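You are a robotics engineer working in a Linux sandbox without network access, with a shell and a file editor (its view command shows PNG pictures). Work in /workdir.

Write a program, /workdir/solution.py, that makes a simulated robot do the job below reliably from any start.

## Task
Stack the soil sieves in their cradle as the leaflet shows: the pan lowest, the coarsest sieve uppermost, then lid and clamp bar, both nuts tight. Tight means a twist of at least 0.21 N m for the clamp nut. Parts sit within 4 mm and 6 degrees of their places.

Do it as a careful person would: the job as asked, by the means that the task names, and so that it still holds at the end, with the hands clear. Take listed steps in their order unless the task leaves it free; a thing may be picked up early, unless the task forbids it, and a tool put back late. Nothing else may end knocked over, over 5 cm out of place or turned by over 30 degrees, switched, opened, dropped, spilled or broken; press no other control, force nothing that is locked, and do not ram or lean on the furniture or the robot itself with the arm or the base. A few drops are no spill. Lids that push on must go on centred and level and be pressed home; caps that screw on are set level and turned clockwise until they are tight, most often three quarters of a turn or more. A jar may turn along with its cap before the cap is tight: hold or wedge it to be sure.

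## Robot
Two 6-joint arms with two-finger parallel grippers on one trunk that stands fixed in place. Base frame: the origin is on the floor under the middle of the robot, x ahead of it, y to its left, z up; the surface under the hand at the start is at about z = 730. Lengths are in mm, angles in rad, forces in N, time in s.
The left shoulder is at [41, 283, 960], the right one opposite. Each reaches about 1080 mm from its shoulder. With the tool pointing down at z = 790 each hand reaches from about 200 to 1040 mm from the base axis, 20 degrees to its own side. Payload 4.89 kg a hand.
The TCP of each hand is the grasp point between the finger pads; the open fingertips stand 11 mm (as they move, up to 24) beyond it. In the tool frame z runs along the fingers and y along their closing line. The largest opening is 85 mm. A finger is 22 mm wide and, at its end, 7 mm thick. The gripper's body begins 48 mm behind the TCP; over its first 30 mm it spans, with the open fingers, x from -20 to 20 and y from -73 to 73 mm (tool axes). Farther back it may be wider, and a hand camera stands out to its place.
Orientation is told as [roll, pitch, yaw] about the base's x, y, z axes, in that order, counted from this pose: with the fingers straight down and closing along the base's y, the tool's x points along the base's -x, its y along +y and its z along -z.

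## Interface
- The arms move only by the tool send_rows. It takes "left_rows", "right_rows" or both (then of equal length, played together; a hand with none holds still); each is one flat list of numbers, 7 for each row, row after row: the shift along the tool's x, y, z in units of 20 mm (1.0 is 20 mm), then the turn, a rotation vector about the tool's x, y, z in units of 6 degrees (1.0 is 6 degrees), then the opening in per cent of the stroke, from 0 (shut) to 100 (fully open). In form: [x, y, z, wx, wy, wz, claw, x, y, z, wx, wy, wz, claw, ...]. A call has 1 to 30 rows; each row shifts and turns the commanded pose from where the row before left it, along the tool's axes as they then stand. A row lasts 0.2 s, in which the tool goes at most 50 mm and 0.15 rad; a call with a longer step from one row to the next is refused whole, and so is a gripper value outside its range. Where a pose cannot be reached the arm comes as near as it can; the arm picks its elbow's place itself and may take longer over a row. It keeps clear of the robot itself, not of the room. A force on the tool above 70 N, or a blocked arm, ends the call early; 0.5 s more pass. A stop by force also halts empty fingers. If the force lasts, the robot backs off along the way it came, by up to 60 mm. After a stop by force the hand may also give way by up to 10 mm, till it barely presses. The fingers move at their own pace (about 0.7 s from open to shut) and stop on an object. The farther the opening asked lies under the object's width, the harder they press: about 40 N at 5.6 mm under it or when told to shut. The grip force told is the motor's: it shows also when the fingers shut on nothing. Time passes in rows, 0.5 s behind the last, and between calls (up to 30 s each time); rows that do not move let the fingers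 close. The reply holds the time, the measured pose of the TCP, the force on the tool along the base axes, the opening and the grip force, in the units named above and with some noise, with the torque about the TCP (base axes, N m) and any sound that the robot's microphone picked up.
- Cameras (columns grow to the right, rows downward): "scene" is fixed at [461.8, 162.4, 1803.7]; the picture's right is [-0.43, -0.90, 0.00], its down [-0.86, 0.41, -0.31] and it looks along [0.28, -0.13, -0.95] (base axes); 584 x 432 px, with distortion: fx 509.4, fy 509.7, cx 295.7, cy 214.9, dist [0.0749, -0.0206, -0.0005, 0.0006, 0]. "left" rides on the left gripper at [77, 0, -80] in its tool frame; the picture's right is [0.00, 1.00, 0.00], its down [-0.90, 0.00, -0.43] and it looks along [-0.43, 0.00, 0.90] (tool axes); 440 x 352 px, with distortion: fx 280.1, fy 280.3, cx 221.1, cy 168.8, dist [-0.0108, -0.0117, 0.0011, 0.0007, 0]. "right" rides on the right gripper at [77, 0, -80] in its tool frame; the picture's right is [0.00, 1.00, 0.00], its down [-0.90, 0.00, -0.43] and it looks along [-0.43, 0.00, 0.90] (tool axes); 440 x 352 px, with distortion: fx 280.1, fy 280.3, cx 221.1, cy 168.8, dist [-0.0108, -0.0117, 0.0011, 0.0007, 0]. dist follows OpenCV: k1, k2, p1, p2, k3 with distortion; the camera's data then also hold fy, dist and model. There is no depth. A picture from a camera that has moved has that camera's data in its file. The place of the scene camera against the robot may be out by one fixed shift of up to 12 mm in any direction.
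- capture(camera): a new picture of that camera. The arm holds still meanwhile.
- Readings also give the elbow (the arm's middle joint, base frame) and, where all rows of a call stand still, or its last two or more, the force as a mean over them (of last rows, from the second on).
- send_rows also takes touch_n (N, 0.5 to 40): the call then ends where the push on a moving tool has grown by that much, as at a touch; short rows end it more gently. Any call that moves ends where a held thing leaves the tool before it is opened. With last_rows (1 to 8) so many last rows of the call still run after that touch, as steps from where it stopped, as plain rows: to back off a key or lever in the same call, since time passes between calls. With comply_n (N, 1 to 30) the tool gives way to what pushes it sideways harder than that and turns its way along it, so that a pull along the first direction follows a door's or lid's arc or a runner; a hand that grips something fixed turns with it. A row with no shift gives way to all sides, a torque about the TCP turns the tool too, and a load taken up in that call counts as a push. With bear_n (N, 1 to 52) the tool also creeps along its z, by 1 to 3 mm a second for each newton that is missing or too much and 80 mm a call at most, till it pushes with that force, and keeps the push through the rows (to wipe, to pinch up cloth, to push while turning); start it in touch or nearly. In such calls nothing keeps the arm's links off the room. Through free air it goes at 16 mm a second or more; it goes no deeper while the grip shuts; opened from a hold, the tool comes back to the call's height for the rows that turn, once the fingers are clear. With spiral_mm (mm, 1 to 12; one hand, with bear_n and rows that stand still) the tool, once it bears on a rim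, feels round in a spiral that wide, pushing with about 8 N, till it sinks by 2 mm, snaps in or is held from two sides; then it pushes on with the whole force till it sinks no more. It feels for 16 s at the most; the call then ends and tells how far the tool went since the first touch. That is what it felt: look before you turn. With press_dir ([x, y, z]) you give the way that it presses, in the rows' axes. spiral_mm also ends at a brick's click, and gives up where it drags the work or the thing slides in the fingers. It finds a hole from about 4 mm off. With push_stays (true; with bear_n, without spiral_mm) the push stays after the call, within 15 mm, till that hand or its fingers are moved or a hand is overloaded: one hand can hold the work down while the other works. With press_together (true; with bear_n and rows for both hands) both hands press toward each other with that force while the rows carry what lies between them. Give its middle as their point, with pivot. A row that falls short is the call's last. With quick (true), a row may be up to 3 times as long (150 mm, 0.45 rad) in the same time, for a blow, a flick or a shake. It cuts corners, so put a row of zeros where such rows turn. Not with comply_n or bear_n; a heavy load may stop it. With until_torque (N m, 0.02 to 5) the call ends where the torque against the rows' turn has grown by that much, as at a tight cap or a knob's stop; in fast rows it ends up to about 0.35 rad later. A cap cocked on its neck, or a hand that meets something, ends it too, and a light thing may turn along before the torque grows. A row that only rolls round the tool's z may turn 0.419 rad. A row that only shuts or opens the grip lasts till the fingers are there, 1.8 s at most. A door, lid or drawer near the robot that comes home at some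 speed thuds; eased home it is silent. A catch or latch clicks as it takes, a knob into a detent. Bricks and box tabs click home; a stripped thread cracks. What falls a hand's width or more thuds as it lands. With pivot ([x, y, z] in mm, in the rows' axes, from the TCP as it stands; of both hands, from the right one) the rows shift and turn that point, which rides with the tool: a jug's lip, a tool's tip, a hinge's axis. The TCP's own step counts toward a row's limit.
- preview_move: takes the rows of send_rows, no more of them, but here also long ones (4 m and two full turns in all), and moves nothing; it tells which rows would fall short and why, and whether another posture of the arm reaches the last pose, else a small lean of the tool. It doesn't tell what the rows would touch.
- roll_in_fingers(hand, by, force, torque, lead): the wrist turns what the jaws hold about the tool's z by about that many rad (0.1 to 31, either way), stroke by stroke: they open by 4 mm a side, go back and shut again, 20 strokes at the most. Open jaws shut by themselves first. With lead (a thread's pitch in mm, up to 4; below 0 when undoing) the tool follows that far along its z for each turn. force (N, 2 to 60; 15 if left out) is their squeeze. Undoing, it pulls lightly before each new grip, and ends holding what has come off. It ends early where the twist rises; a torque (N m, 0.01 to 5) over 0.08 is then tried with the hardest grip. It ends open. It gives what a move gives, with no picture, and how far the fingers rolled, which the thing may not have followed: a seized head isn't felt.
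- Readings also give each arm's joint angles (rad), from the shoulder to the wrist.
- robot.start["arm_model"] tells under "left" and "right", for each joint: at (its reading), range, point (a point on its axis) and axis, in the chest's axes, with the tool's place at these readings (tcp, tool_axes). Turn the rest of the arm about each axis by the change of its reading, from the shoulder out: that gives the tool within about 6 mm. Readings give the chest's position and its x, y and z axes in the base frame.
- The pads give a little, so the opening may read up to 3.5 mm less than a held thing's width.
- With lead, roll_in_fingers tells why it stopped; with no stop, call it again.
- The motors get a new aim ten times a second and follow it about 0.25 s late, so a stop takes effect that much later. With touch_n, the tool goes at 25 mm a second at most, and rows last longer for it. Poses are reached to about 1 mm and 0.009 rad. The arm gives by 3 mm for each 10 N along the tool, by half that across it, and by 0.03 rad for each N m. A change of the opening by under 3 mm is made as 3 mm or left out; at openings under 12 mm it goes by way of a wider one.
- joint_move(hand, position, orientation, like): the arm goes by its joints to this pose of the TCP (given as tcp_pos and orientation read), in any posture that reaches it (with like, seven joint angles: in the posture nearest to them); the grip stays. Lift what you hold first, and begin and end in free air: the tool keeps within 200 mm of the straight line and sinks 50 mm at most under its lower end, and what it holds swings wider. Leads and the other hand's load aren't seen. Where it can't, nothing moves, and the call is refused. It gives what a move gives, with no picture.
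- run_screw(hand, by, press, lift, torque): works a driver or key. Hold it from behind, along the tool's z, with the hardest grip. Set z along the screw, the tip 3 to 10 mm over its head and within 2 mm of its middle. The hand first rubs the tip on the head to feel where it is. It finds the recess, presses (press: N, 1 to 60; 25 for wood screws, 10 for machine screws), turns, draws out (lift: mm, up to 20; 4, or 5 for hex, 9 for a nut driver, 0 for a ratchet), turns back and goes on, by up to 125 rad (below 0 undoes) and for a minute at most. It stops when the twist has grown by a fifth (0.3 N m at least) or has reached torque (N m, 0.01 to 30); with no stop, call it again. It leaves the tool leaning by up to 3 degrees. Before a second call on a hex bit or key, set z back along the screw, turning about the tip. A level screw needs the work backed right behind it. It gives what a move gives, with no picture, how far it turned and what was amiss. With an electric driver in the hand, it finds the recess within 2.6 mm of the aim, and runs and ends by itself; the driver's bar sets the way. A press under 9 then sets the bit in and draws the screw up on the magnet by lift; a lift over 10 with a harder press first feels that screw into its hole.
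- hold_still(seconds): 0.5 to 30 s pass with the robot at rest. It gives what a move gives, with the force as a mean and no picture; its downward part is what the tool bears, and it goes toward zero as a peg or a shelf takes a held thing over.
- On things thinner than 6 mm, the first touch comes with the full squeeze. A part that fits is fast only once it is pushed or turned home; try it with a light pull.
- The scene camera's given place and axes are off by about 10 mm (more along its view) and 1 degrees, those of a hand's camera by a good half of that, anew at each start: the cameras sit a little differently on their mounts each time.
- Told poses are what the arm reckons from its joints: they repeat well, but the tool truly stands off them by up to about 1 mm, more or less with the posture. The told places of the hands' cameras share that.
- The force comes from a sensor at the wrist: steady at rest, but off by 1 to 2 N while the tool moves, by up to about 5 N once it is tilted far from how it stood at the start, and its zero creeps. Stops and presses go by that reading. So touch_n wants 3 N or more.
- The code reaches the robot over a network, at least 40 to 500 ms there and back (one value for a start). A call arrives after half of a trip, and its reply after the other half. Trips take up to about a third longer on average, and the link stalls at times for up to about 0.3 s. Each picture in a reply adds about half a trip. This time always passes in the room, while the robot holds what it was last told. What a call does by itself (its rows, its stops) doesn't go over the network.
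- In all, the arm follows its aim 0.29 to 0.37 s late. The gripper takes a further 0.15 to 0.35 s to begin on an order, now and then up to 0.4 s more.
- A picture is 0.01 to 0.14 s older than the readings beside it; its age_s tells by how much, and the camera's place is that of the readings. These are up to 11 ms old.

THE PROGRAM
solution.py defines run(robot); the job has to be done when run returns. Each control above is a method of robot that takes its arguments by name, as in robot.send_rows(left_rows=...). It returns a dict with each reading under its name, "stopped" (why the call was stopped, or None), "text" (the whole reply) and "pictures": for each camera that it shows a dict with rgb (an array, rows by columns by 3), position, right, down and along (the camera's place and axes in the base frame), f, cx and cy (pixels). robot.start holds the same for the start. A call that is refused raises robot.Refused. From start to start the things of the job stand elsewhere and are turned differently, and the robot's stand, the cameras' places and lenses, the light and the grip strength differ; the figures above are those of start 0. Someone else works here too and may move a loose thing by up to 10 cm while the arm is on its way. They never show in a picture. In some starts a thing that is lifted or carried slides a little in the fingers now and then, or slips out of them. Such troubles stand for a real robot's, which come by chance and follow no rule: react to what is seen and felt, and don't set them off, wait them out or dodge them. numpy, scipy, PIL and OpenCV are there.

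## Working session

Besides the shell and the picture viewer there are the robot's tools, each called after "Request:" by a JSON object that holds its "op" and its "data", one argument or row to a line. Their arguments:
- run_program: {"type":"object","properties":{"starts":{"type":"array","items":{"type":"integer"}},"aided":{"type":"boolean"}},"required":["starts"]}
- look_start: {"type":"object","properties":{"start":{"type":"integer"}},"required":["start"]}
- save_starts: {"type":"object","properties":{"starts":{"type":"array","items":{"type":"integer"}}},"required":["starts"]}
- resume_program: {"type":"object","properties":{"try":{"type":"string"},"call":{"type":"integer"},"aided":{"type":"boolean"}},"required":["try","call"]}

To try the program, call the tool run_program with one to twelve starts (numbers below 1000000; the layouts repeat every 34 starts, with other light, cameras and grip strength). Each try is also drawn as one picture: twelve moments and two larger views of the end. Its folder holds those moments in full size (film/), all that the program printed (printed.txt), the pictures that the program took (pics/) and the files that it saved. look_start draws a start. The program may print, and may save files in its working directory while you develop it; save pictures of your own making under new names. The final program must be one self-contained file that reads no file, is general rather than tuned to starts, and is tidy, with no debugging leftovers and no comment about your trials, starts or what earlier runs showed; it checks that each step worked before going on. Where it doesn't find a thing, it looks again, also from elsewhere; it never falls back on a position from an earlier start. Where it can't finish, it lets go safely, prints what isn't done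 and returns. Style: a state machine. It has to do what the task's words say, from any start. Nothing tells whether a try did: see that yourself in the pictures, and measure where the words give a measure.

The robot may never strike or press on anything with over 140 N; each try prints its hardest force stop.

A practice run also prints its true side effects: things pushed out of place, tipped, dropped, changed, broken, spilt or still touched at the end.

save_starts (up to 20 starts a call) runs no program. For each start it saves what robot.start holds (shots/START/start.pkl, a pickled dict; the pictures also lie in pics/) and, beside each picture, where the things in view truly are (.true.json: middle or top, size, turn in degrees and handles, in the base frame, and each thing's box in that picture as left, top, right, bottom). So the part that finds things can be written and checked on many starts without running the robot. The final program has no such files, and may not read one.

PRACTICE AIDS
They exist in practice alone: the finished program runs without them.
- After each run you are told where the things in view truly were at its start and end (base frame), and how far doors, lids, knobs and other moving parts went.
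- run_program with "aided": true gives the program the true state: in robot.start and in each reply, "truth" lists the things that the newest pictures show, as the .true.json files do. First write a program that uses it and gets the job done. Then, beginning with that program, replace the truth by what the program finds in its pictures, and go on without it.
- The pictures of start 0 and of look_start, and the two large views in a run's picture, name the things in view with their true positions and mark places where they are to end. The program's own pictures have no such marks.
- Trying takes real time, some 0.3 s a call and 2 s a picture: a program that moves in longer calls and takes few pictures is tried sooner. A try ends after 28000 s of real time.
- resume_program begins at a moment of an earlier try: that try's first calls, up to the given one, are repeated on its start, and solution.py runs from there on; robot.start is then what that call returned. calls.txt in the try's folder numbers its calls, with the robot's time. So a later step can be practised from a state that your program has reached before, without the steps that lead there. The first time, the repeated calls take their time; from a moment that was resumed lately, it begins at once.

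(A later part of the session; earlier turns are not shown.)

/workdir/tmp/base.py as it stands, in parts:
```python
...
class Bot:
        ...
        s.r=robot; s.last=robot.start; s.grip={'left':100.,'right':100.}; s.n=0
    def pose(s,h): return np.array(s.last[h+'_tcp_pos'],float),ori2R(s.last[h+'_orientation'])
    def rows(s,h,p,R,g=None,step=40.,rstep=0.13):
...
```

View /workdir/tmp/a.png

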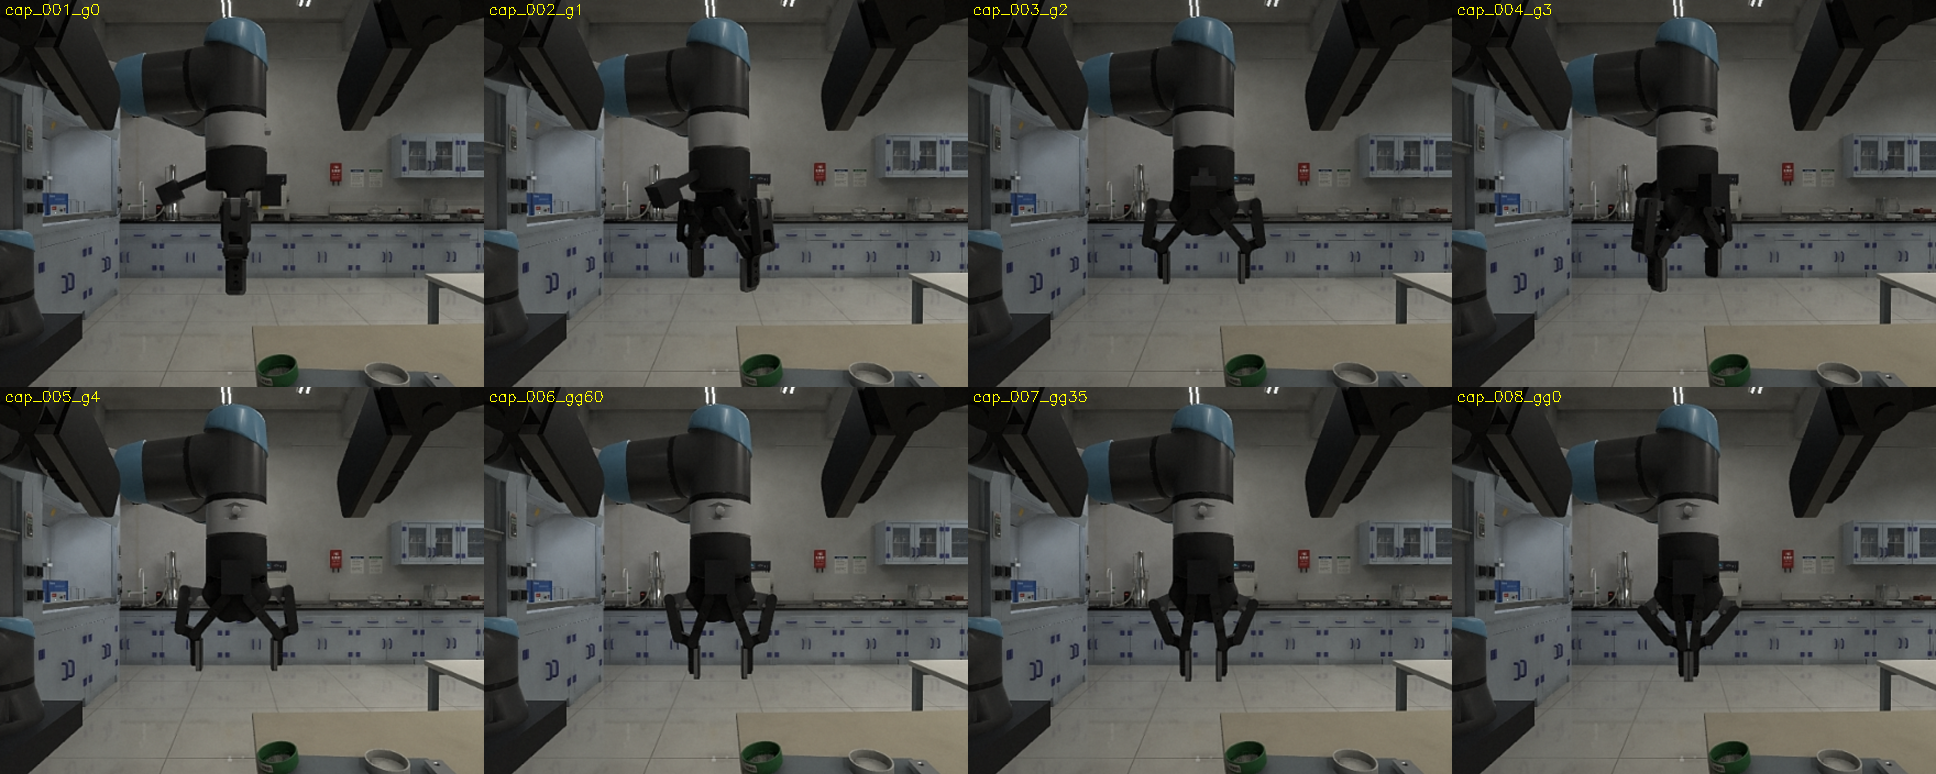

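View /workdir/tmp/b.png

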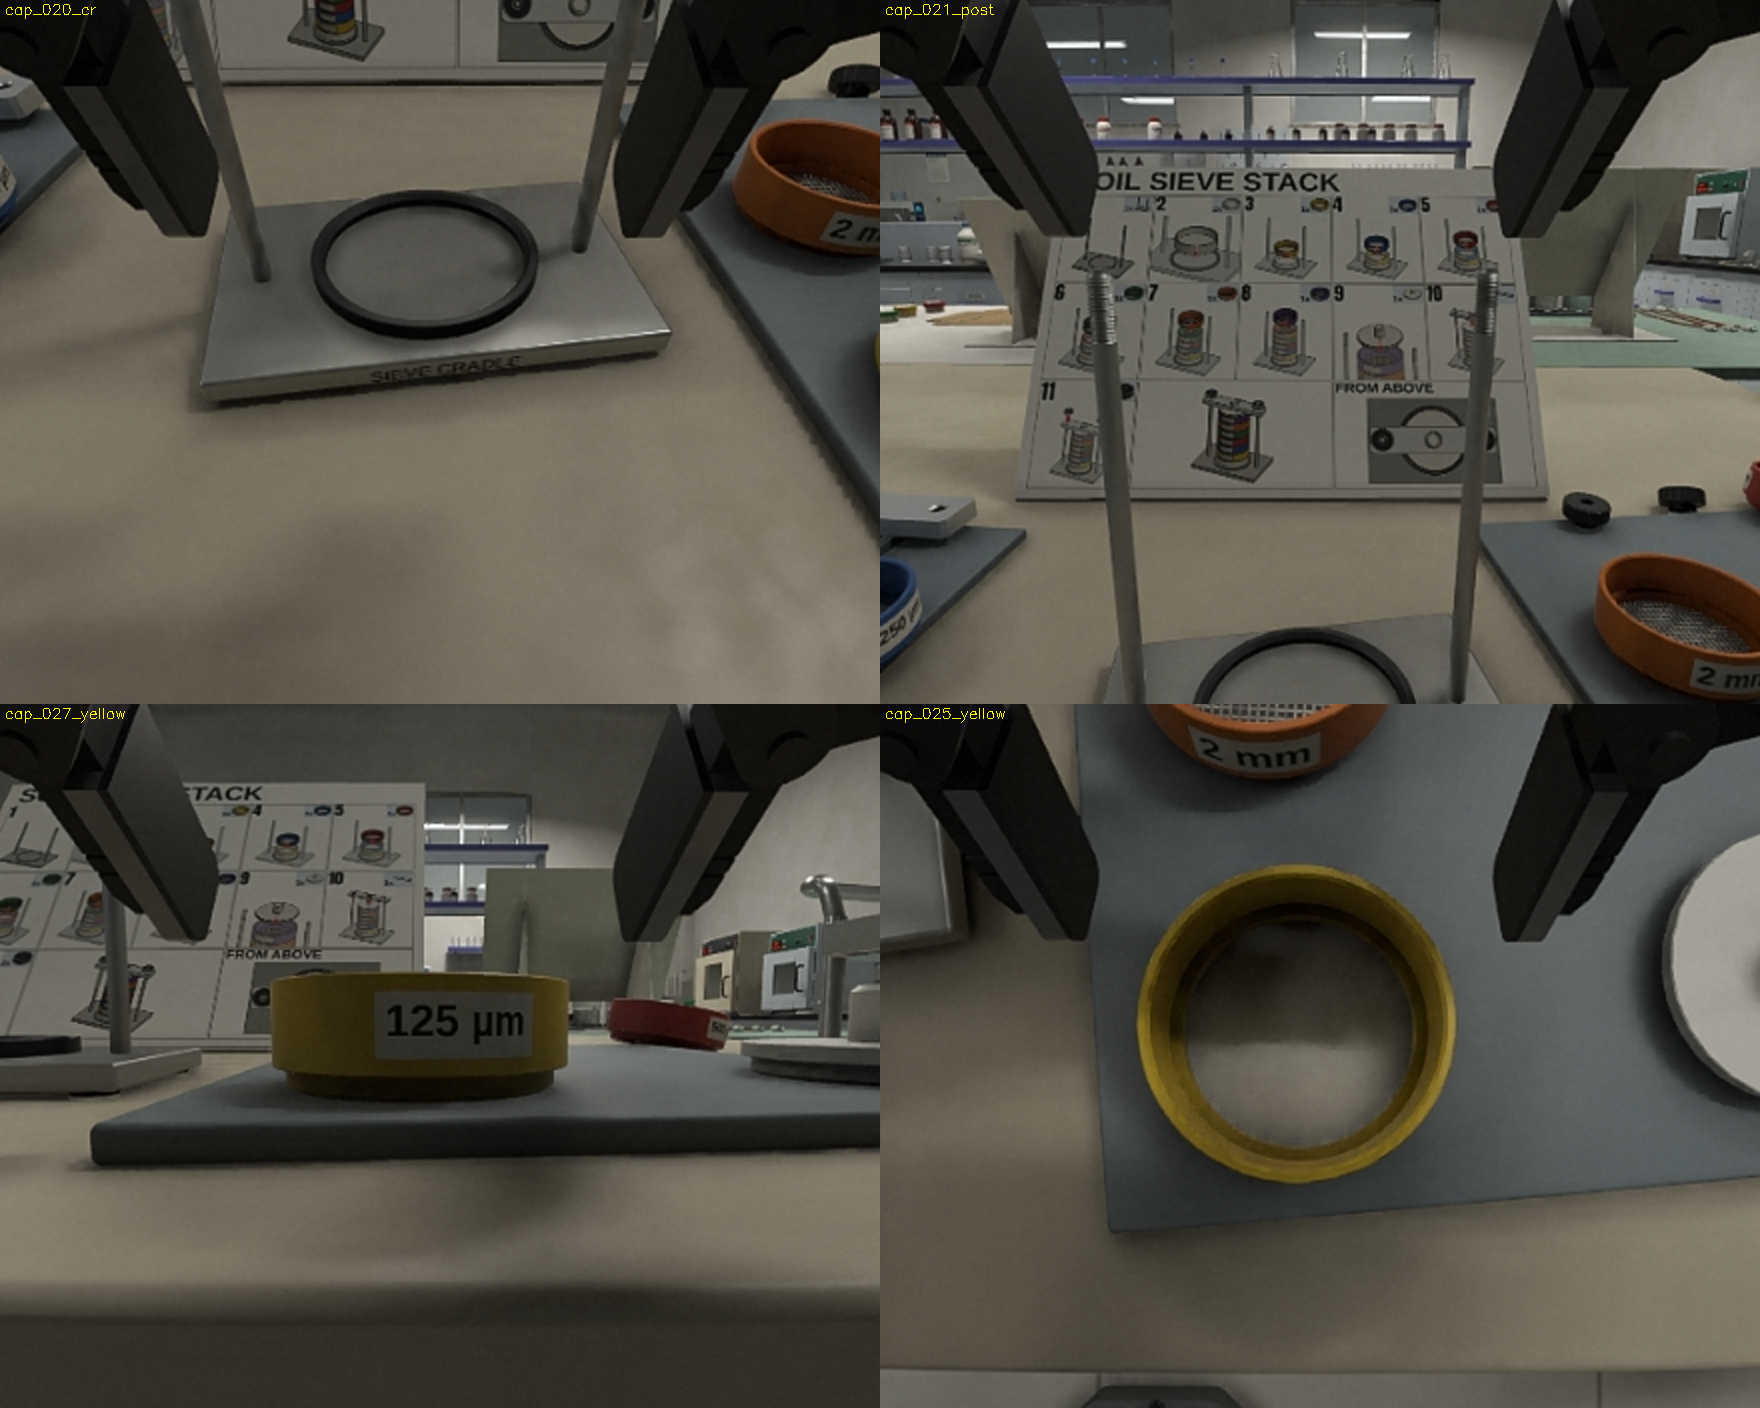

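```bash
cd /workdir && cat > tmp/crop.py <<'E'
import pickle,cv2,numpy as np
def load(f):
    r=pickle.load(open(f,'rb')); return list(r['pictures'].values())[0]
def crop(f,x0,y0,w,h,sc,gam=0.7):
    i=cv2.rotate(np.ascontiguousarray(load(f)['rgb'][:,:,::-1]),cv2.ROTATE_180)[y0:y0+h,x0:x0+w]
    i=(255*(i/255.)**gam).astype(np.uint8)
    return cv2.resize(i,None,fx=sc,fy=sc,interpolation=cv2.INTER_CUBIC)
A='runs/003_start0/';B='runs/004_start0/'
ims=[crop(A+'cap_010_right.pkl',165,95,90,90,6,0.5),crop(A+'cap_011_right.pkl',165,115,90,90,6,0.5),crop(B+'cap_021_post.pkl',70,120,90,90,6),
crop(A+'cap_008_right.pkl',140,120,135,135,4),crop(B+'cap_025_yellow.pkl',120,70,180,180,3),crop(B+'cap_020_cr.pkl',145,65,135,135,4)]
cv2.imwrite('tmp/a.png',np.vstack([np.hstack(ims[:3]),np.hstack(ims[3:])]))
E
python3 tmp/crop.py
```

```text
(no output)
```

View /workdir/tmp/a.png

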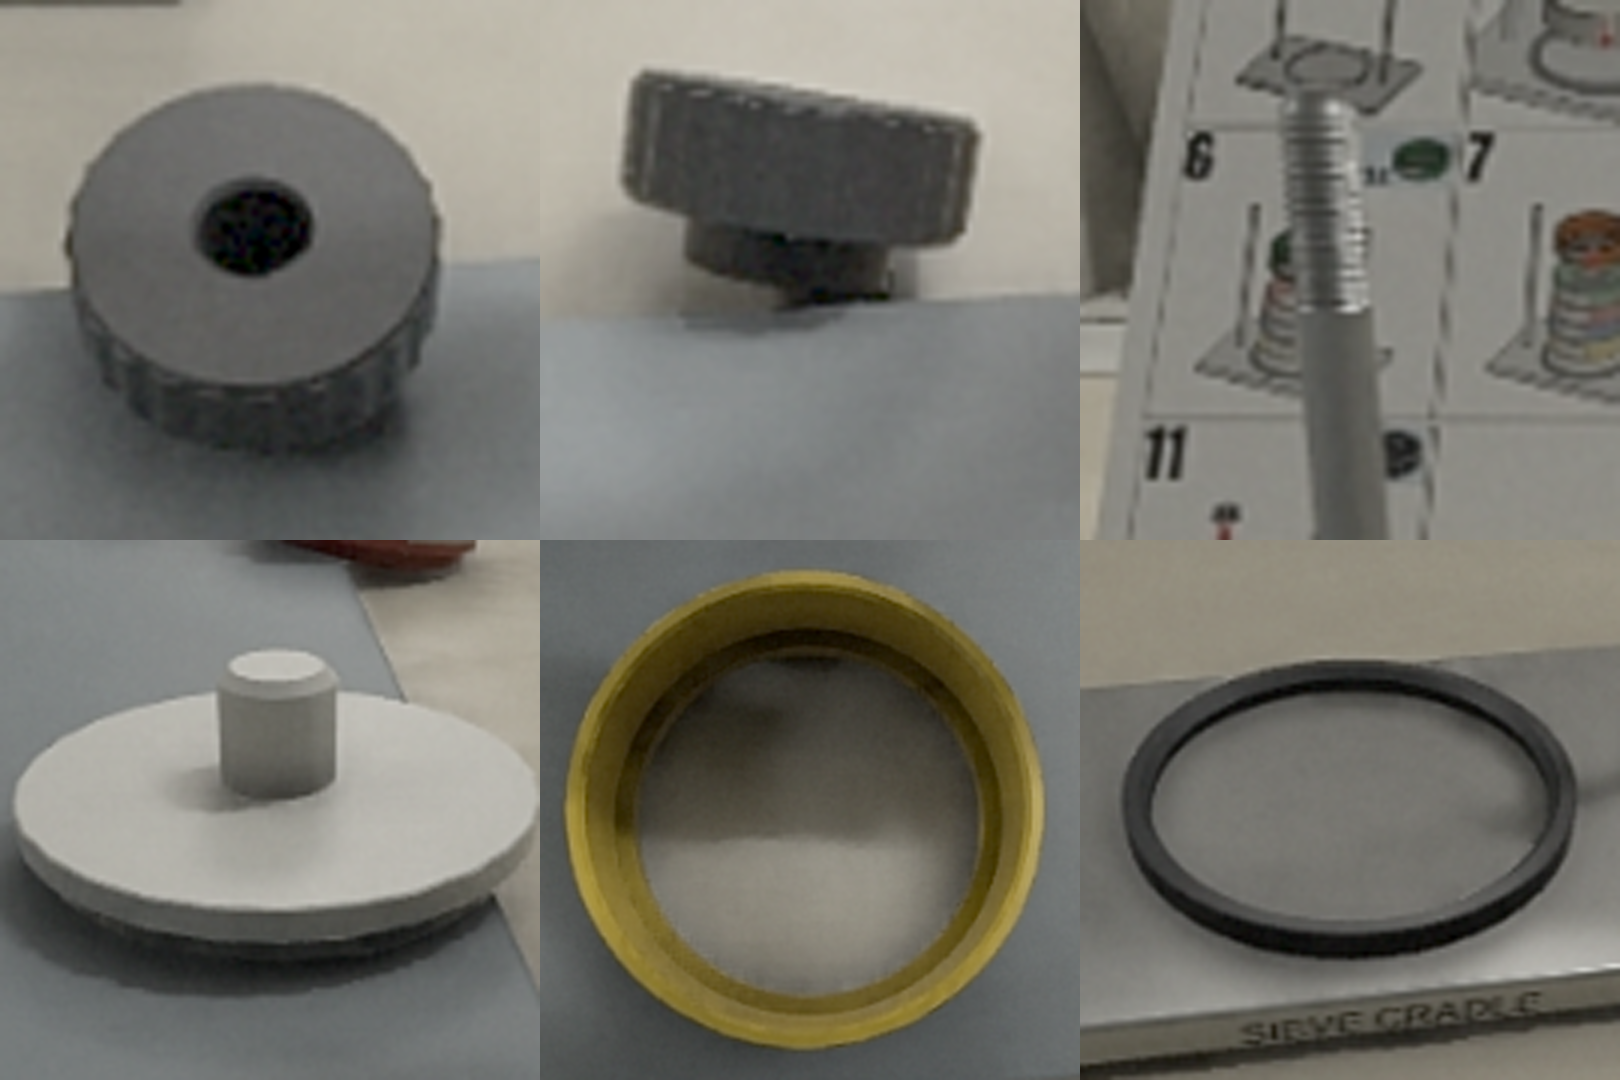

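```bash
mkdir -p /workdir/src && cd /workdir && cat > src/10_geometry.py <<'E'
"""Stack the soil sieves in their cradle and clamp them down.

The job is run by a state machine (class Job).  Things are found in the hand
cameras' pictures and measured by fitting their outlines; every grip and every
set-down is checked by feel and by eye before the next step begins.
Lengths are in mm, angles in rad, forces in N; poses are 4 x 4 matrices.
"""
from dataclasses import dataclass, field
from enum import Enum, auto

import cv2
import numpy as np
from scipy.spatial.transform import Rotation

# ---------------------------------------------------------------- geometry

UP = np.array([0.0, 0.0, 1.0])
FINGERS_DOWN = np.diag([-1.0, 1.0, -1.0])


def unit(v):
    return v / np.maximum(np.linalg.norm(v, axis=-1, keepdims=True), 1e-12)


def turn(vector):
    return Rotation.from_rotvec(vector).as_matrix()


def turn_between(a, b):
    """Rotation vector that takes the axes a to the axes b, in their common frame."""
    return Rotation.from_matrix(b[:3, :3] @ a[:3, :3].T).as_rotvec()


def frame(position=(0, 0, 0), axes=np.eye(3)):
    pose = np.eye(4)
    pose[:3, :3] = axes
    pose[:3, 3] = position
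    return pose


def inverse(pose):
    return frame(-pose[:3, :3].T @ pose[:3, 3], pose[:3, :3].T)


def apply(pose, points):
    return np.asarray(points, float) @ pose[:3, :3].T + pose[:3, 3]


def moved(pose, shift=(0, 0, 0), rotation=(0, 0, 0)):
    """The pose shifted and turned about its own origin, along the base axes."""
    return frame(pose[:3, 3] + shift, turn(rotation) @ pose[:3, :3])


def lean(axis):
    """The shortest turn that takes the vertical to this axis."""
    side = np.cross(UP, axis)
    return turn(unit(side) * np.arctan2(np.linalg.norm(side), axis[2]))


def tilt_of(pose):
    return float(np.arccos(np.clip(pose[2, 2], -1, 1)))


def yaw_of(pose):
    level = lean(pose[:3, 2]).T @ pose[:3, :3]
    return float(np.arctan2(level[1, 0], level[0, 0]))


def wrap(angle, period=2 * np.pi):
    return (angle + period / 2) % period - period / 2


def compass(angle):
    return np.stack([np.cos(angle), np.sin(angle), np.zeros_like(angle, float)], -1)


def apart(a, b):
    """Level distance between two poses."""
    return float(np.linalg.norm(a[:2, 3] - b[:2, 3]))


def tool_pose(position, yaw, axis=UP):
    """Tool pose with the fingers pointing against the axis."""
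    return frame(position, lean(axis) @ turn(UP * yaw) @ FINGERS_DOWN)


def tool_yaw(pose):
    return yaw_of(pose @ frame(axes=FINGERS_DOWN))
E
cat > src/20_shapes.py <<'E'


# ------------------------------------------------------------------ shapes

NOTHING, PALE, DARK, PAINT, MESH, SCREEN = range(6)


@dataclass
class Prism:
    """An upright solid: round (radius) or oblong (half), with round holes (x, y, r)."""
    stuff: int
    low: float
    high: float
    radius: float = 0.0
    half: tuple = ()
    at: tuple = (0.0, 0.0)
    holes: tuple = ()

    def entry(self, eye, rays):
        """How far each ray goes till it enters the solid."""
        def slab(k, a, b):
            step = np.where(np.abs(rays[:, k]) < 1e-9, 1e-9, rays[:, k])
            first, second = (a - eye[k]) / step, (b - eye[k]) / step
            return np.minimum(first, second), np.maximum(first, second)

        def disc(x, y, radius):
            offset = eye[:2] - (x, y)
            a = np.maximum(rays[:, 0] ** 2 + rays[:, 1] ** 2, 1e-12)
            b = rays[:, :2] @ offset
            square = b * b - a * (offset @ offset - radius ** 2)
            root = np.sqrt(np.maximum(square, 0))
            return np.where(square > 0, (-b - root) / a, np.inf), (-b + root) / a

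        spans = [slab(2, self.low, self.high)]
        if self.half:
            spans += [slab(k, self.at[k] - self.half[k], self.at[k] + self.half[k]) for k in (0, 1)]
        else:
            spans.append(disc(*self.at, self.radius))
        near = np.maximum(np.max([s[0] for s in spans], axis=0), 0)
        far = np.min([s[1] for s in spans], axis=0)
        for hole in self.holes:
            enter, leave = disc(*hole)
            near = np.where((near > enter) & (near < leave), leave, near)
        return np.where(near < far, near, np.inf)

    def distance(self, points):
        """Distance of points from the solid, holes not counted; below zero inside."""
        level = points[:, :2] - self.at
        if self.half:
            outside = np.abs(level) - self.half
        else:
            outside = np.linalg.norm(level, axis=1, keepdims=True) - self.radius
        height = np.maximum(self.low - points[:, 2], points[:, 2] - self.high)
        outside = np.column_stack([outside, height])
        return np.linalg.norm(np.maximum(outside, 0), axis=1) + np.minimum(outside.max(axis=1), 0)


class Shape:
    """Solids, and sample points on the edges that a picture may show of them."""

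    def __init__(self, solids, circles=(), lines=(), walls=()):
        self.solids = solids
        self.walls = walls
        points, tangents, groups = [], [], []
        for x, y, radius, z in circles:
            angles = np.linspace(0, 2 * np.pi, int(20 + 1.6 * radius), endpoint=False)
            points.append((x, y, z) + radius * compass(angles))
            tangents.append(compass(angles + np.pi / 2))
        for a, b in lines:
            a, b = np.array(a, float), np.array(b, float)
            count = int(3 + np.linalg.norm(b - a) / 5)
            points.append(a + np.linspace(0.06, 0.94, count)[:, None] * (b - a))
            tangents.append(np.tile(unit(b - a), (count, 1)))
        self.points = np.vstack(points or [np.empty((0, 3))])
        self.tangents = np.vstack(tangents or [np.empty((0, 3))])
        self.groups = np.concatenate([np.full(len(p), k) for k, p in enumerate(points)] or [[]]) #DEV
        self.ngroups = len(points) #DEV

    def edges(self, eye):
        """Edge points and their tangents, with the round walls' outlines as seen from the eye."""
        points, tangents = [self.points], [self.tangents]
        groups = [self.groups] #DEV
        for x, y, radius, low, high in self.walls:
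            offset = eye[:2] - (x, y)
            spread = np.arccos(min(radius / max(np.linalg.norm(offset), 1e-9), 1))
            heights = np.linspace(low, high, int(2 + (high - low) / 6))
            for side in (-spread, spread):
                foot = (x, y, 0) + radius * compass(np.arctan2(offset[1], offset[0]) + side)
                points.append(foot + heights[:, None] * UP)
                tangents.append(np.tile(UP, (len(heights), 1)))
                groups.append(np.full(len(heights), self.ngroups + (len(groups) - 1) // 2)) #DEV
        self.last_groups = np.concatenate(groups) #DEV
        return np.vstack(points), np.vstack(tangents)


@dataclass
class Body:
    """A shape at a pose; paint is the direction of its colour among the chroma axes."""
    shape: Shape
    pose: np.ndarray
    paint: np.ndarray = None
    match: float = 0.0

    def at(self, pose):
        return Body(self.shape, pose, self.paint, self.match)

    def distance(self, points):
        local = apply(inverse(self.pose), points)
        return np.min([solid.distance(local) for solid in self.shape.solids], axis=0)


def first_hit(bodies, eye, rays):
    """Distance and stuff of what each ray meets first."""
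    depth = np.full(len(rays), np.inf)
    stuff = np.full(len(rays), NOTHING)
    for body in bodies:
        local_eye, local_rays = apply(inverse(body.pose), eye), rays @ body.pose[:3, :3]
        for solid in body.shape.solids:
            entry = solid.entry(local_eye, local_rays)
            stuff[entry < depth] = solid.stuff
            depth = np.minimum(depth, entry)
    return depth, stuff


def oblong(half_x, half_y, z):
    corners = [(sx * half_x, sy * half_y, z) for sx, sy in ((1, 1), (-1, 1), (-1, -1), (1, -1))]
    return list(zip(corners, corners[1:] + corners[:1]))


def fingers_shape(opening):
    """The fingers and their links in the tool frame, a little oversize."""
    tip = finger_reach(opening)
    solids = []
    for side in (-1, 1):
        solids.append(Prism(SCREEN, tip - 40, tip + 1, half=(12.5, 5.5), at=(0, side * (opening / 2 + 4))))
        solids.append(Prism(SCREEN, tip - 40, tip - 8, half=(11, 5), at=(0, side * (opening / 2 + 11))))
        solids.append(Prism(SCREEN, tip - 80, tip - 32, half=(21, 22), at=(0, side * (opening / 2 + 13))))
    return Shape(solids)


def finger_reach(opening):
    """How far the fingertips stand beyond the TCP; they swing on links of 57 mm."""
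    return float(np.sqrt(57.2 ** 2 - (opening / 2 - 5) ** 2) - 32.2)
E
cat > src/30_vision.py <<'E'


# --------------------------------------------------------------- pictures

CHROMA = np.array([[0.707, -0.707, 0.0], [0.408, 0.408, -0.816]])


class View:
    """A hand camera's picture.  The mount is that camera's correction, shared by its views."""

    def __init__(self, picture, mount, tool, opening):
        axes = np.column_stack([picture[k] for k in ("right", "down", "along")])
        self.told = frame(picture["position"], Rotation.from_matrix(axes).as_matrix())
        self.mount = mount
        self.sway = np.eye(4)
        self.tool = tool
        self.screens = [Body(fingers_shape(opening), tool)]
        self.focal = np.array([picture["f"], picture.get("fy", picture["f"])], float)
        self.middle = np.array([picture["cx"], picture["cy"]], float)
        self.dist = np.array(picture.get("dist", np.zeros(5)), float)
        rgb = np.asarray(picture["rgb"], np.float32)
        self.size = np.array(rgb.shape[1::-1])
        self.rgb = cv2.GaussianBlur(rgb * (120 / max(np.percentile(rgb, 70), 20)), (0, 0), 0.6)

    @property
    def camera(self):
        return self.told @ self.sway @ self.mount

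    @property
    def eye(self):
        return self.camera[:3, 3]

    def project(self, points):
        local = apply(inverse(self.camera), points)
        depth = np.maximum(local[..., 2], 1e-3)
        x, y = np.clip(local[..., 0] / depth, -1.5, 1.5), np.clip(local[..., 1] / depth, -1.5, 1.5)
        k1, k2, p1, p2, k3 = self.dist
        r2 = x * x + y * y
        radial = 1 + r2 * (k1 + r2 * (k2 + r2 * k3))
        u = x * radial + 2 * p1 * x * y + p2 * (r2 + 2 * x * x)
        v = y * radial + p1 * (r2 + 2 * y * y) + 2 * p2 * x * y
        return np.stack([u, v], -1) * self.focal + self.middle

    def shows(self, pixels, margin=4):
        return np.all((pixels > margin) & (pixels < self.size - 1 - margin), axis=-1)

    def sample(self, pixels, image=None):
        """Colours at a two-dimensional array of pixels."""
        pixels = pixels.astype(np.float32)
        return cv2.remap(self.rgb if image is None else image, pixels[..., 0], pixels[..., 1],
                         cv2.INTER_LINEAR, borderMode=cv2.BORDER_REPLICATE)


class Outline:
    """The edges of a body that a view should show, and the picture's edges near them."""

    STEP = 0.5

    def __init__(self, view, body, others, reach):
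        eye = view.eye
        points, tangents = body.shape.edges(apply(inverse(body.pose), eye))
        world = apply(body.pose, points)
        tangents = tangents @ body.pose[:3, :3].T
        distance = np.linalg.norm(world - eye, axis=1)
        rays = (world - eye) / distance[:, None]
        across = unit(np.cross(tangents, rays))
        pixel = (distance / view.focal[0])[:, None]
        pixels = view.project(world)
        along = unit(view.project(world + tangents * pixel) - pixels)
        normals = along[:, ::-1] * (1, -1)
        scale = np.sum((view.project(world + across * pixel) - pixels) * normals, axis=1)
        normals *= np.sign(scale)[:, None]

        casts = unit(np.vstack([world + k * across * np.maximum(1.3 * pixel, 0.8) for k in (-1, 0, 1)]) - eye)
        depth, stuff = (a.reshape(3, -1) for a in first_hit([body], eye, casts))
        cover, behind = (a.reshape(3, -1) for a in first_hit([*others, *view.screens], eye, casts))
        stuff = np.where(cover < depth, behind, stuff)
        seen = view.shows(pixels) & (depth[1] > distance - 2.5) & np.all(cover > distance - 1, axis=0)
        seen &= np.all(stuff != SCREEN, axis=0) & (np.abs(np.sum(tangents * rays, axis=1)) < 0.97)
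        tones = np.isin(stuff[0], (DARK, PAINT)) | np.isin(stuff[2], (DARK, PAINT))
        seen &= (stuff[0] != stuff[2]) | ~tones

        self.groups = body.shape.last_groups[seen] #DEV
        self.view, self.count, self.whole = view, int(seen.sum()), len(seen)
        self.points, self.across, self.pixels = points[seen], across[seen], pixels[seen]
        self.normals, self.scale = normals[seen], np.abs(scale[seen]) / pixel[seen, 0]
        self.offsets = np.arange(-reach, reach + 0.01, self.STEP)
        self.strength = np.zeros((self.count, len(self.offsets)))
        if self.count:
            self.strength = self.contrast(along[seen], stuff[0, seen], stuff[2, seen], body.paint)

    def contrast(self, along, before, after, paint):
        """Edge strength across each edge point, counting only steps of the right kind."""
        steps = np.arange(-2, len(self.offsets) + 2) * self.STEP + self.offsets[0]
        line = self.pixels[:, None] + steps[None, :, None] * self.normals[:, None]
        colours = sum(self.view.sample(line + k * along[:, None]) for k in (-1.2, 0, 1.2)) / 3
        change = (colours[:, 4:] + colours[:, 3:-1] - colours[:, 1:-3] - colours[:, :-4]) / 2
        level = colours[:, 2:-2].mean(axis=2) + 30
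        strength = np.linalg.norm(change, axis=2) / level
        darker = (after == DARK).astype(int) - (before == DARK)
        strength[darker[:, None] * change.sum(axis=2) > 0] = 0
        if paint is not None:
            richer = (after == PAINT).astype(int) - (before == PAINT)
            tint = (colours @ (paint @ CHROMA)) / (colours.mean(axis=2) + 15)
            gain = richer[:, None] * (tint[:, 4:] - tint[:, :-4])
            strength = np.where(richer[:, None] != 0, np.minimum(strength, 3 * np.maximum(gain, 0)), strength)
        return strength

    def matches(self, spread):
        """For each point the offset (pixels) of the likeliest edge, and how plain that edge is."""
        left, mid, right = self.strength[:, :-2], self.strength[:, 1:-1], self.strength[:, 2:]
        liking = np.sqrt(mid) * (mid >= left) * (mid > right)
        liking = liking * np.exp(-0.5 * (self.offsets[1:-1] / spread) ** 2)
        rows, best = np.arange(self.count), liking.argmax(axis=1)
        a, b, c = left[rows, best], mid[rows, best], right[rows, best]
        fine = np.clip(0.5 * (a - c) / np.minimum(a - 2 * b + c, -1e-9), -0.5, 0.5)
        plain = np.clip((b - 0.025) / 0.09, 0, 1) * (liking[rows, best] > 0)
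        return self.offsets[1:-1][best] + fine * self.STEP, plain

    def agreement(self):
        offsets, plain = self.matches(1.5)
        return float(np.sum(plain * np.exp(-0.5 * (offsets / 0.9) ** 2)))


def rate(body, views, others=()):
    """The share of the body's visible edges that the pictures bear out."""
    outlines = [Outline(view, body, others, 3) for view in views]
    return sum(o.agreement() for o in outlines) / max(sum(o.count for o in outlines), 30 * len(views))


def fit(body, views, freedom, others=(), reaches=(6, 4, 3, 2, 2), calibrate=False):
    """The body moved so that its edges lie on those in the pictures.

    freedom holds the expected errors of its place (3) and turn (3) along the base axes.  With
    calibrate, the camera's mount is fitted too, and so is a slight sway of each view.
    """
    start, pose = body.pose, body.pose
    spreads = np.array(freedom, float)
    if calibrate:
        spreads = np.r_[spreads, MOUNT_ERROR, np.tile(SWAY_ERROR, len(views))]
    for reach in reaches:
        rows, misses, weights = [], [], []
        for k, view in enumerate(views):
            outline = Outline(view, body.at(pose), others, reach + 1)
            offsets, plain = outline.matches(reach * 0.7)
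            world, across = apply(pose, outline.points), outline.across
            row = np.zeros((outline.count, len(spreads)))
            row[:, :6] = np.hstack([across, np.cross(world - pose[:3, 3], across)])
            if calibrate:
                axes = view.camera[:3, :3]
                row[:, 6:12] = -np.hstack([across @ axes, np.cross(world - view.eye, across) @ axes])
                row[:, 12 + 6 * k:18 + 6 * k] = row[:, 6:12]
            rows.append(row * outline.scale[:, None])
            misses.append(offsets)
            weights.append(plain)
        rows, misses, weights = np.vstack(rows), np.concatenate(misses), np.concatenate(weights)
        drift = [pose[:3, 3] - start[:3, 3], turn_between(start, pose)]
        if calibrate:
            for error in [views[0].mount] + [view.sway for view in views]:
                drift += [error[:3, 3], turn_between(np.eye(4), error)]
        step = np.zeros(len(spreads))
        for width in np.geomspace(reach * 0.7, 0.5, 5):
            trust = weights / (1 + ((misses - rows @ step) / width) ** 2) ** 2
            step = np.linalg.solve(rows.T @ (rows * trust[:, None]) + np.diag(spreads ** -2),
                                   rows.T @ (misses * trust) - np.concatenate(drift) / spreads ** 2)
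        pose = moved(pose, step[:3], step[3:6])
        if calibrate:
            changes = [frame(s[:3], turn(s[3:])) for s in step[6:].reshape(-1, 6)]
            views[0].mount[:] = views[0].mount @ changes[0]
            for view, change in zip(views, changes[1:]):
                view.sway = view.sway @ change
    body = body.at(pose)
    body.match = rate(body, views, others)
    return body


MOUNT_ERROR = (5, 5, 5, 0.012, 0.012, 0.012)
SWAY_ERROR = (0.15, 0.15, 0.15, 0.0004, 0.0004, 0.0004)
E
cat > tmp/dev.py <<'E'
import pickle,glob,sys,json
for f in sorted(glob.glob('/workdir/src/[0-7]*.py')): exec(compile(open(f).read(),f,'exec'),globals())
np.set_printoptions(precision=3,suppress=True,linewidth=160)
CAM_IN_TOOL=None
def loadpic(f):
    r=pickle.load(open(f,'rb')); (c,p),=r['pictures'].items(); return c,p,r
def told_mount(start,h):
    p=start[h] if h in start else start['pictures'][h]
    cam=frame(p['position'],Rotation.from_matrix(np.column_stack([p[k] for k in('right','down','along')])).as_matrix())
    tool=frame(start[h+'_tcp_pos'],Rotation.from_euler('xyz',start[h+'_orientation']).as_matrix()@FINGERS_DOWN)
    return inverse(tool)@cam
def oldview(f,mounts,start,opening=85):
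    c,p,r=loadpic(f)
    v=View(p,mounts[c],np.eye(4),opening)
    v.tool=v.told@inverse(told_mount(start,c)); v.screens=[Body(fingers_shape(opening),v.tool)]
    return v
def draw(view,bodies,sc=3,others=(),crop=True,gam=0.7,pad=20,size=None):
    img=np.clip(view.rgb/255,0,1)**gam*255
    img=cv2.resize(img.astype(np.uint8)[:,:,::-1],None,fx=sc,fy=sc,interpolation=cv2.INTER_CUBIC).copy()
    P=[]
    for b in bodies:
        o=Outline(view,b,others,3)
        if not o.count: continue
        off,pl=o.matches(1.5); P.append(o.pixels)
        for q,n,d,w in zip(o.pixels,o.normals,off,pl):
            a=((q+.5)*sc-.5); 
            good=w>0.3 and abs(d)<1
            cv2.circle(img,tuple(np.round(a*16).astype(int)),20,(0,255,0) if good else (0,0,255),-1,cv2.LINE_AA,4)
    if crop and P:
        P=np.vstack(P); lo=np.maximum(P.min(0)-pad,0).astype(int)*sc; hi=(P.max(0)+pad).astype(int)*sc
        img=img[lo[1]:hi[1],lo[0]:hi[0]]
    img=cv2.rotate(img,cv2.ROTATE_180)
    if size: 
        k=size/max(img.shape[:2]); img=cv2.resize(img,None,fx=k,fy=k,interpolation=cv2.INTER_AREA if k<1 else cv2.INTER_CUBIC)
    return img
def label(img,t):
    img=img.copy()
    for k,l in enumerate(str(t).split('\n')): cv2.putText(img,l,(3,13+14*k),0,0.45,(0,0,0),3);cv2.putText(img,l,(3,13+14*k),0,0.45,(0,255,255),1)
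    return img
def sheet(ims,out='/workdir/tmp/a.png',cols=3):
    h=max(i.shape[0] for i in ims); w=max(i.shape[1] for i in ims)
    M=np.zeros((-(-len(ims)//cols)*h,cols*w,3),np.uint8)
    for k,i in enumerate(ims): M[k//cols*h:k//cols*h+i.shape[0],k%cols*w:k%cols*w+i.shape[1]]=i
    cv2.imwrite(out,M)
def show(p): return '%s tilt %.1f yaw %.1f'%(np.round(p[:3,3],2),np.degrees(tilt_of(p)),np.degrees(yaw_of(p)))
def shape_fit(make,params,sig,sets,reaches=(3,2,2),verbose=True):
    """sets: list of [pose, views, freedom, paint]; fits params and poses jointly"""
    names=list(sig); params=dict(params); p0=dict(params); starts=[s[0].copy() for s in sets]
    for reach in reaches:
        rows=[];mis=[];wts=[];n=len(names)+6*len(sets)
        sh=make(**params); alts=[make(**{**params,k:params[k]+1e-4}) for k in names]
        for j,(pose,views,fr,paint) in enumerate(sets):
            for v in views:
                o=Outline(v,Body(sh,pose,paint),(),reach+1)
                if not o.count: continue
                off,pl=o.matches(reach*.7)
                e=apply(inverse(pose),v.eye); P,_=sh.edges(e)
                idx=[np.argmin(np.abs(P-q).sum(1)) for q in o.points]
                r=np.zeros((o.count,n))
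                for k,a in enumerate(alts):
                    Q=a.edges(e)[0]
                    if Q.shape==P.shape: r[:,k]=np.sum(((Q-P)[idx]/1e-4)@pose[:3,:3].T*o.across,1)
                w=apply(pose,o.points)
                r[:,len(names)+6*j:len(names)+6*j+6]=np.hstack([o.across,np.cross(w-pose[:3,3],o.across)])
                rows.append(r*o.scale[:,None]);mis.append(off);wts.append(pl)
        A=np.vstack(rows);m=np.concatenate(mis);w=np.concatenate(wts)
        sp=np.r_[[sig[k] for k in names],np.concatenate([s[2] for s in sets])]
        dr=np.r_[[params[k]-p0[k] for k in names],np.concatenate([np.r_[s[0][:3,3]-a[:3,3],turn_between(a,s[0])] for s,a in zip(sets,starts)])]
        st=np.zeros(n)
        for width in np.geomspace(reach*.7,.6,5):
            t=w/(1+((m-A@st)/width)**2)**2
            H=A.T@(A*t[:,None])+np.diag(sp**-2.)
            st=np.linalg.solve(H,A.T@(m*t)-dr/sp**2)
        for k,nm in enumerate(names): params[nm]+=st[k]
        for j,s in enumerate(sets): d=st[len(names)+6*j:][:6]; s[0]=moved(s[0],d[:3],d[3:])
    sd=np.sqrt(np.diag(np.linalg.inv(H)))
    if verbose: print({k:'%.2f+-%.2f'%(params[k],sd[i]) for i,k in enumerate(names)})
    return params
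E
cat > tmp/t1.py <<'E'
exec(open('/workdir/tmp/dev.py').read())
start=pickle.load(open('shots/0/start.pkl','rb'))
for h in('left','right'): print(told_mount(start,h))
mounts={'left':np.eye(4),'right':np.eye(4)}
fs=sorted(glob.glob('runs/004_start0/cap_*_cr.pkl'))+sorted(glob.glob('runs/004_start0/cap_*_post.pkl'))
views=[oldview(f,mounts,start) for f in fs]
def cradle(ri=41,ro=46,rz=15,pz=10,px=65,pr=4,hx=85,hy=55,ri2=41,ro2=46):
    return Shape([Prism(PALE,2,pz,half=(hx,hy)),Prism(DARK,pz,rz,ro,holes=((0,0,min(ri,ri2)),))]+[Prism(PALE,pz,195,pr,at=(s*px,0)) for s in(-1,1)],
      circles=[(0,0,ri,rz),(0,0,ro,rz),(0,0,ri2,pz),(0,0,ro2,pz)],lines=oblong(hx,hy,pz),walls=[(s*px,0,pr,20,165) for s in(-1,1)])
b=Body(cradle(),frame((777,-43,730),turn(UP*np.radians(-81))))
sheet([draw(v,[b],2,crop=False) for v in views[:1]+views[-3:]],cols=2)
b=fit(b,views,(3,3,.1,1e-4,1e-4,.03),reaches=(14,10,8,6,4,3,2,2),calibrate=True)
print(show(b.pose),b.match,mounts['right'][:3,3],turn_between(np.eye(4),mounts['right']))
P=dict(ri=41,ro=46,rz=15,pz=10,px=65,pr=4,hx=85,hy=55,ri2=41,ro2=46)
for it in range(4):
    sets=[[b.pose,views,(3,3,.01,1e-4,1e-4,.03),None]]
    P=shape_fit(cradle,P,dict(ri=2,ro=2,rz=2,pz=2,px=2,pr=1,hx=1,hy=1,ri2=2,ro2=2),sets)
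    b=fit(Body(cradle(**P),sets[0][0]),views,(3,3,.01,1e-4,1e-4,.03),reaches=(3,2,2),calibrate=True)
    print(show(b.pose),b.match,mounts['right'][:3,3],turn_between(np.eye(4),mounts['right']))
for v in views: print(v.sway[:3,3],turn_between(np.eye(4),v.sway)*1000)
sheet([draw(v,[b],2,crop=False) for v in views[:1]+views[-3:]],'tmp/b.png',cols=2)
pickle.dump(mounts,open('tmp/mounts0.pkl','wb'))
E
time python3 tmp/t1.py
```

```text
[[ -0.     -0.902  -0.431  76.36 ]
 [  1.      0.     -0.001  -0.148]
 [  0.001  -0.431   0.902 -79.947]
 [  0.      0.      0.      1.   ]]
[[  0.     -0.903  -0.43   76.6  ]
 [  1.      0.      0.001  -1.1  ]
 [ -0.     -0.43    0.903 -80.   ]
 [  0.      0.      0.      1.   ]]
[776.09 -42.36 730.09] tilt 0.0 yaw -80.8 0.7935508870283952 [-4.394  0.183 -2.746] [ 0.017  0.003 -0.012]
{'ri': '40.83+-0.05', 'ro': '46.29+-0.05', 'rz': '14.33+-0.15', 'pz': '9.50+-0.16', 'px': '65.66+-0.06', 'pr': '3.63+-0.04', 'hx': '84.92+-0.07', 'hy': '54.29+-0.06', 'ri2': '42.60+-0.28', 'ro2': '45.44+-0.23'}
[776.2  -42.4  730.09] tilt 0.0 yaw -81.2 0.853286018161887 [-3.535 -1.73  -2.865] [ 0.011 -0.001 -0.005]
{'ri': '40.82+-0.05', 'ro': '46.22+-0.05', 'rz': '14.77+-0.15', 'pz': '10.05+-0.15', 'px': '65.95+-0.05', 'pr': '3.68+-0.03', 'hx': '84.69+-0.07', 'hy': '54.18+-0.06', 'ri2': '43.06+-0.43', 'ro2': '45.87+-0.06'}
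[776.24 -42.41 730.09] tilt 0.0 yaw -81.3 0.8741704901391588 [-3.366 -3.117 -2.792] [ 0.007 -0.002 -0.002]
{'ri': '40.75+-0.04', 'ro': '46.17+-0.05', 'rz': '15.05+-0.15', 'pz': '10.55+-0.12', 'px': '66.04+-0.04', 'pr': '3.71+-0.03', 'hx': '84.53+-0.07', 'hy': '54.09+-0.06', 'ri2': '43.06+-2.00', 'ro2': '44.38+-0.25'}
[776.25 -42.42 730.09] tilt 0.0 yaw -81.3 0.8879694511833598 [-3.401 -3.43  -2.843] [ 0.006 -0.002 -0.002]
{'ri': '40.73+-0.05', 'ro': '46.05+-0.05', 'rz': '15.90+-0.14', 'pz': '10.70+-0.11', 'px': '66.05+-0.04', 'pr': '3.71+-0.03', 'hx': '84.48+-0.06', 'hy': '54.04+-0.06', 'ri2': '43.06+-2.00', 'ro2': '44.38+-2.00'}
[776.25 -42.4  730.09] tilt 0.0 yaw -81.3 0.8981114301863233 [-3.395 -3.561 -2.87 ] [ 0.005 -0.002 -0.002]
[ 0.085 -0.059 -0.024] [ 0.16   0.157 -0.005]
[-0.012  0.147  0.033] [-0.278 -0.014  0.038]
[-0.021 -0.054 -0.024] [ 0.134 -0.041  0.019]
[ 0.022 -0.045  0.011] [ 0.107  0.009 -0.018]
[0.135 0.063 0.018] [-0.186  0.24   0.009]
[0.006 0.106 0.049] [-0.278  0.014  0.02 ]
[-0.133  0.032  0.007] [-0.091 -0.23   0.01 ]
[-0.03  -0.018 -0.031] [ 0.065 -0.035  0.003]
[-0.011  0.147  0.016] [-0.294 -0.041 -0.004]
[-0.07   0.005 -0.023] [ 0.07  -0.113  0.006]
[0.035 0.056 0.019] [-0.103  0.061 -0.003]
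[ 0.019 -0.266  0.014] [ 0.417  0.04  -0.039]
[-0.029 -0.119 -0.067] [ 0.283 -0.048 -0.038]
real	0m4.902s
user	0m5.931s
sys	0m0.299s
```

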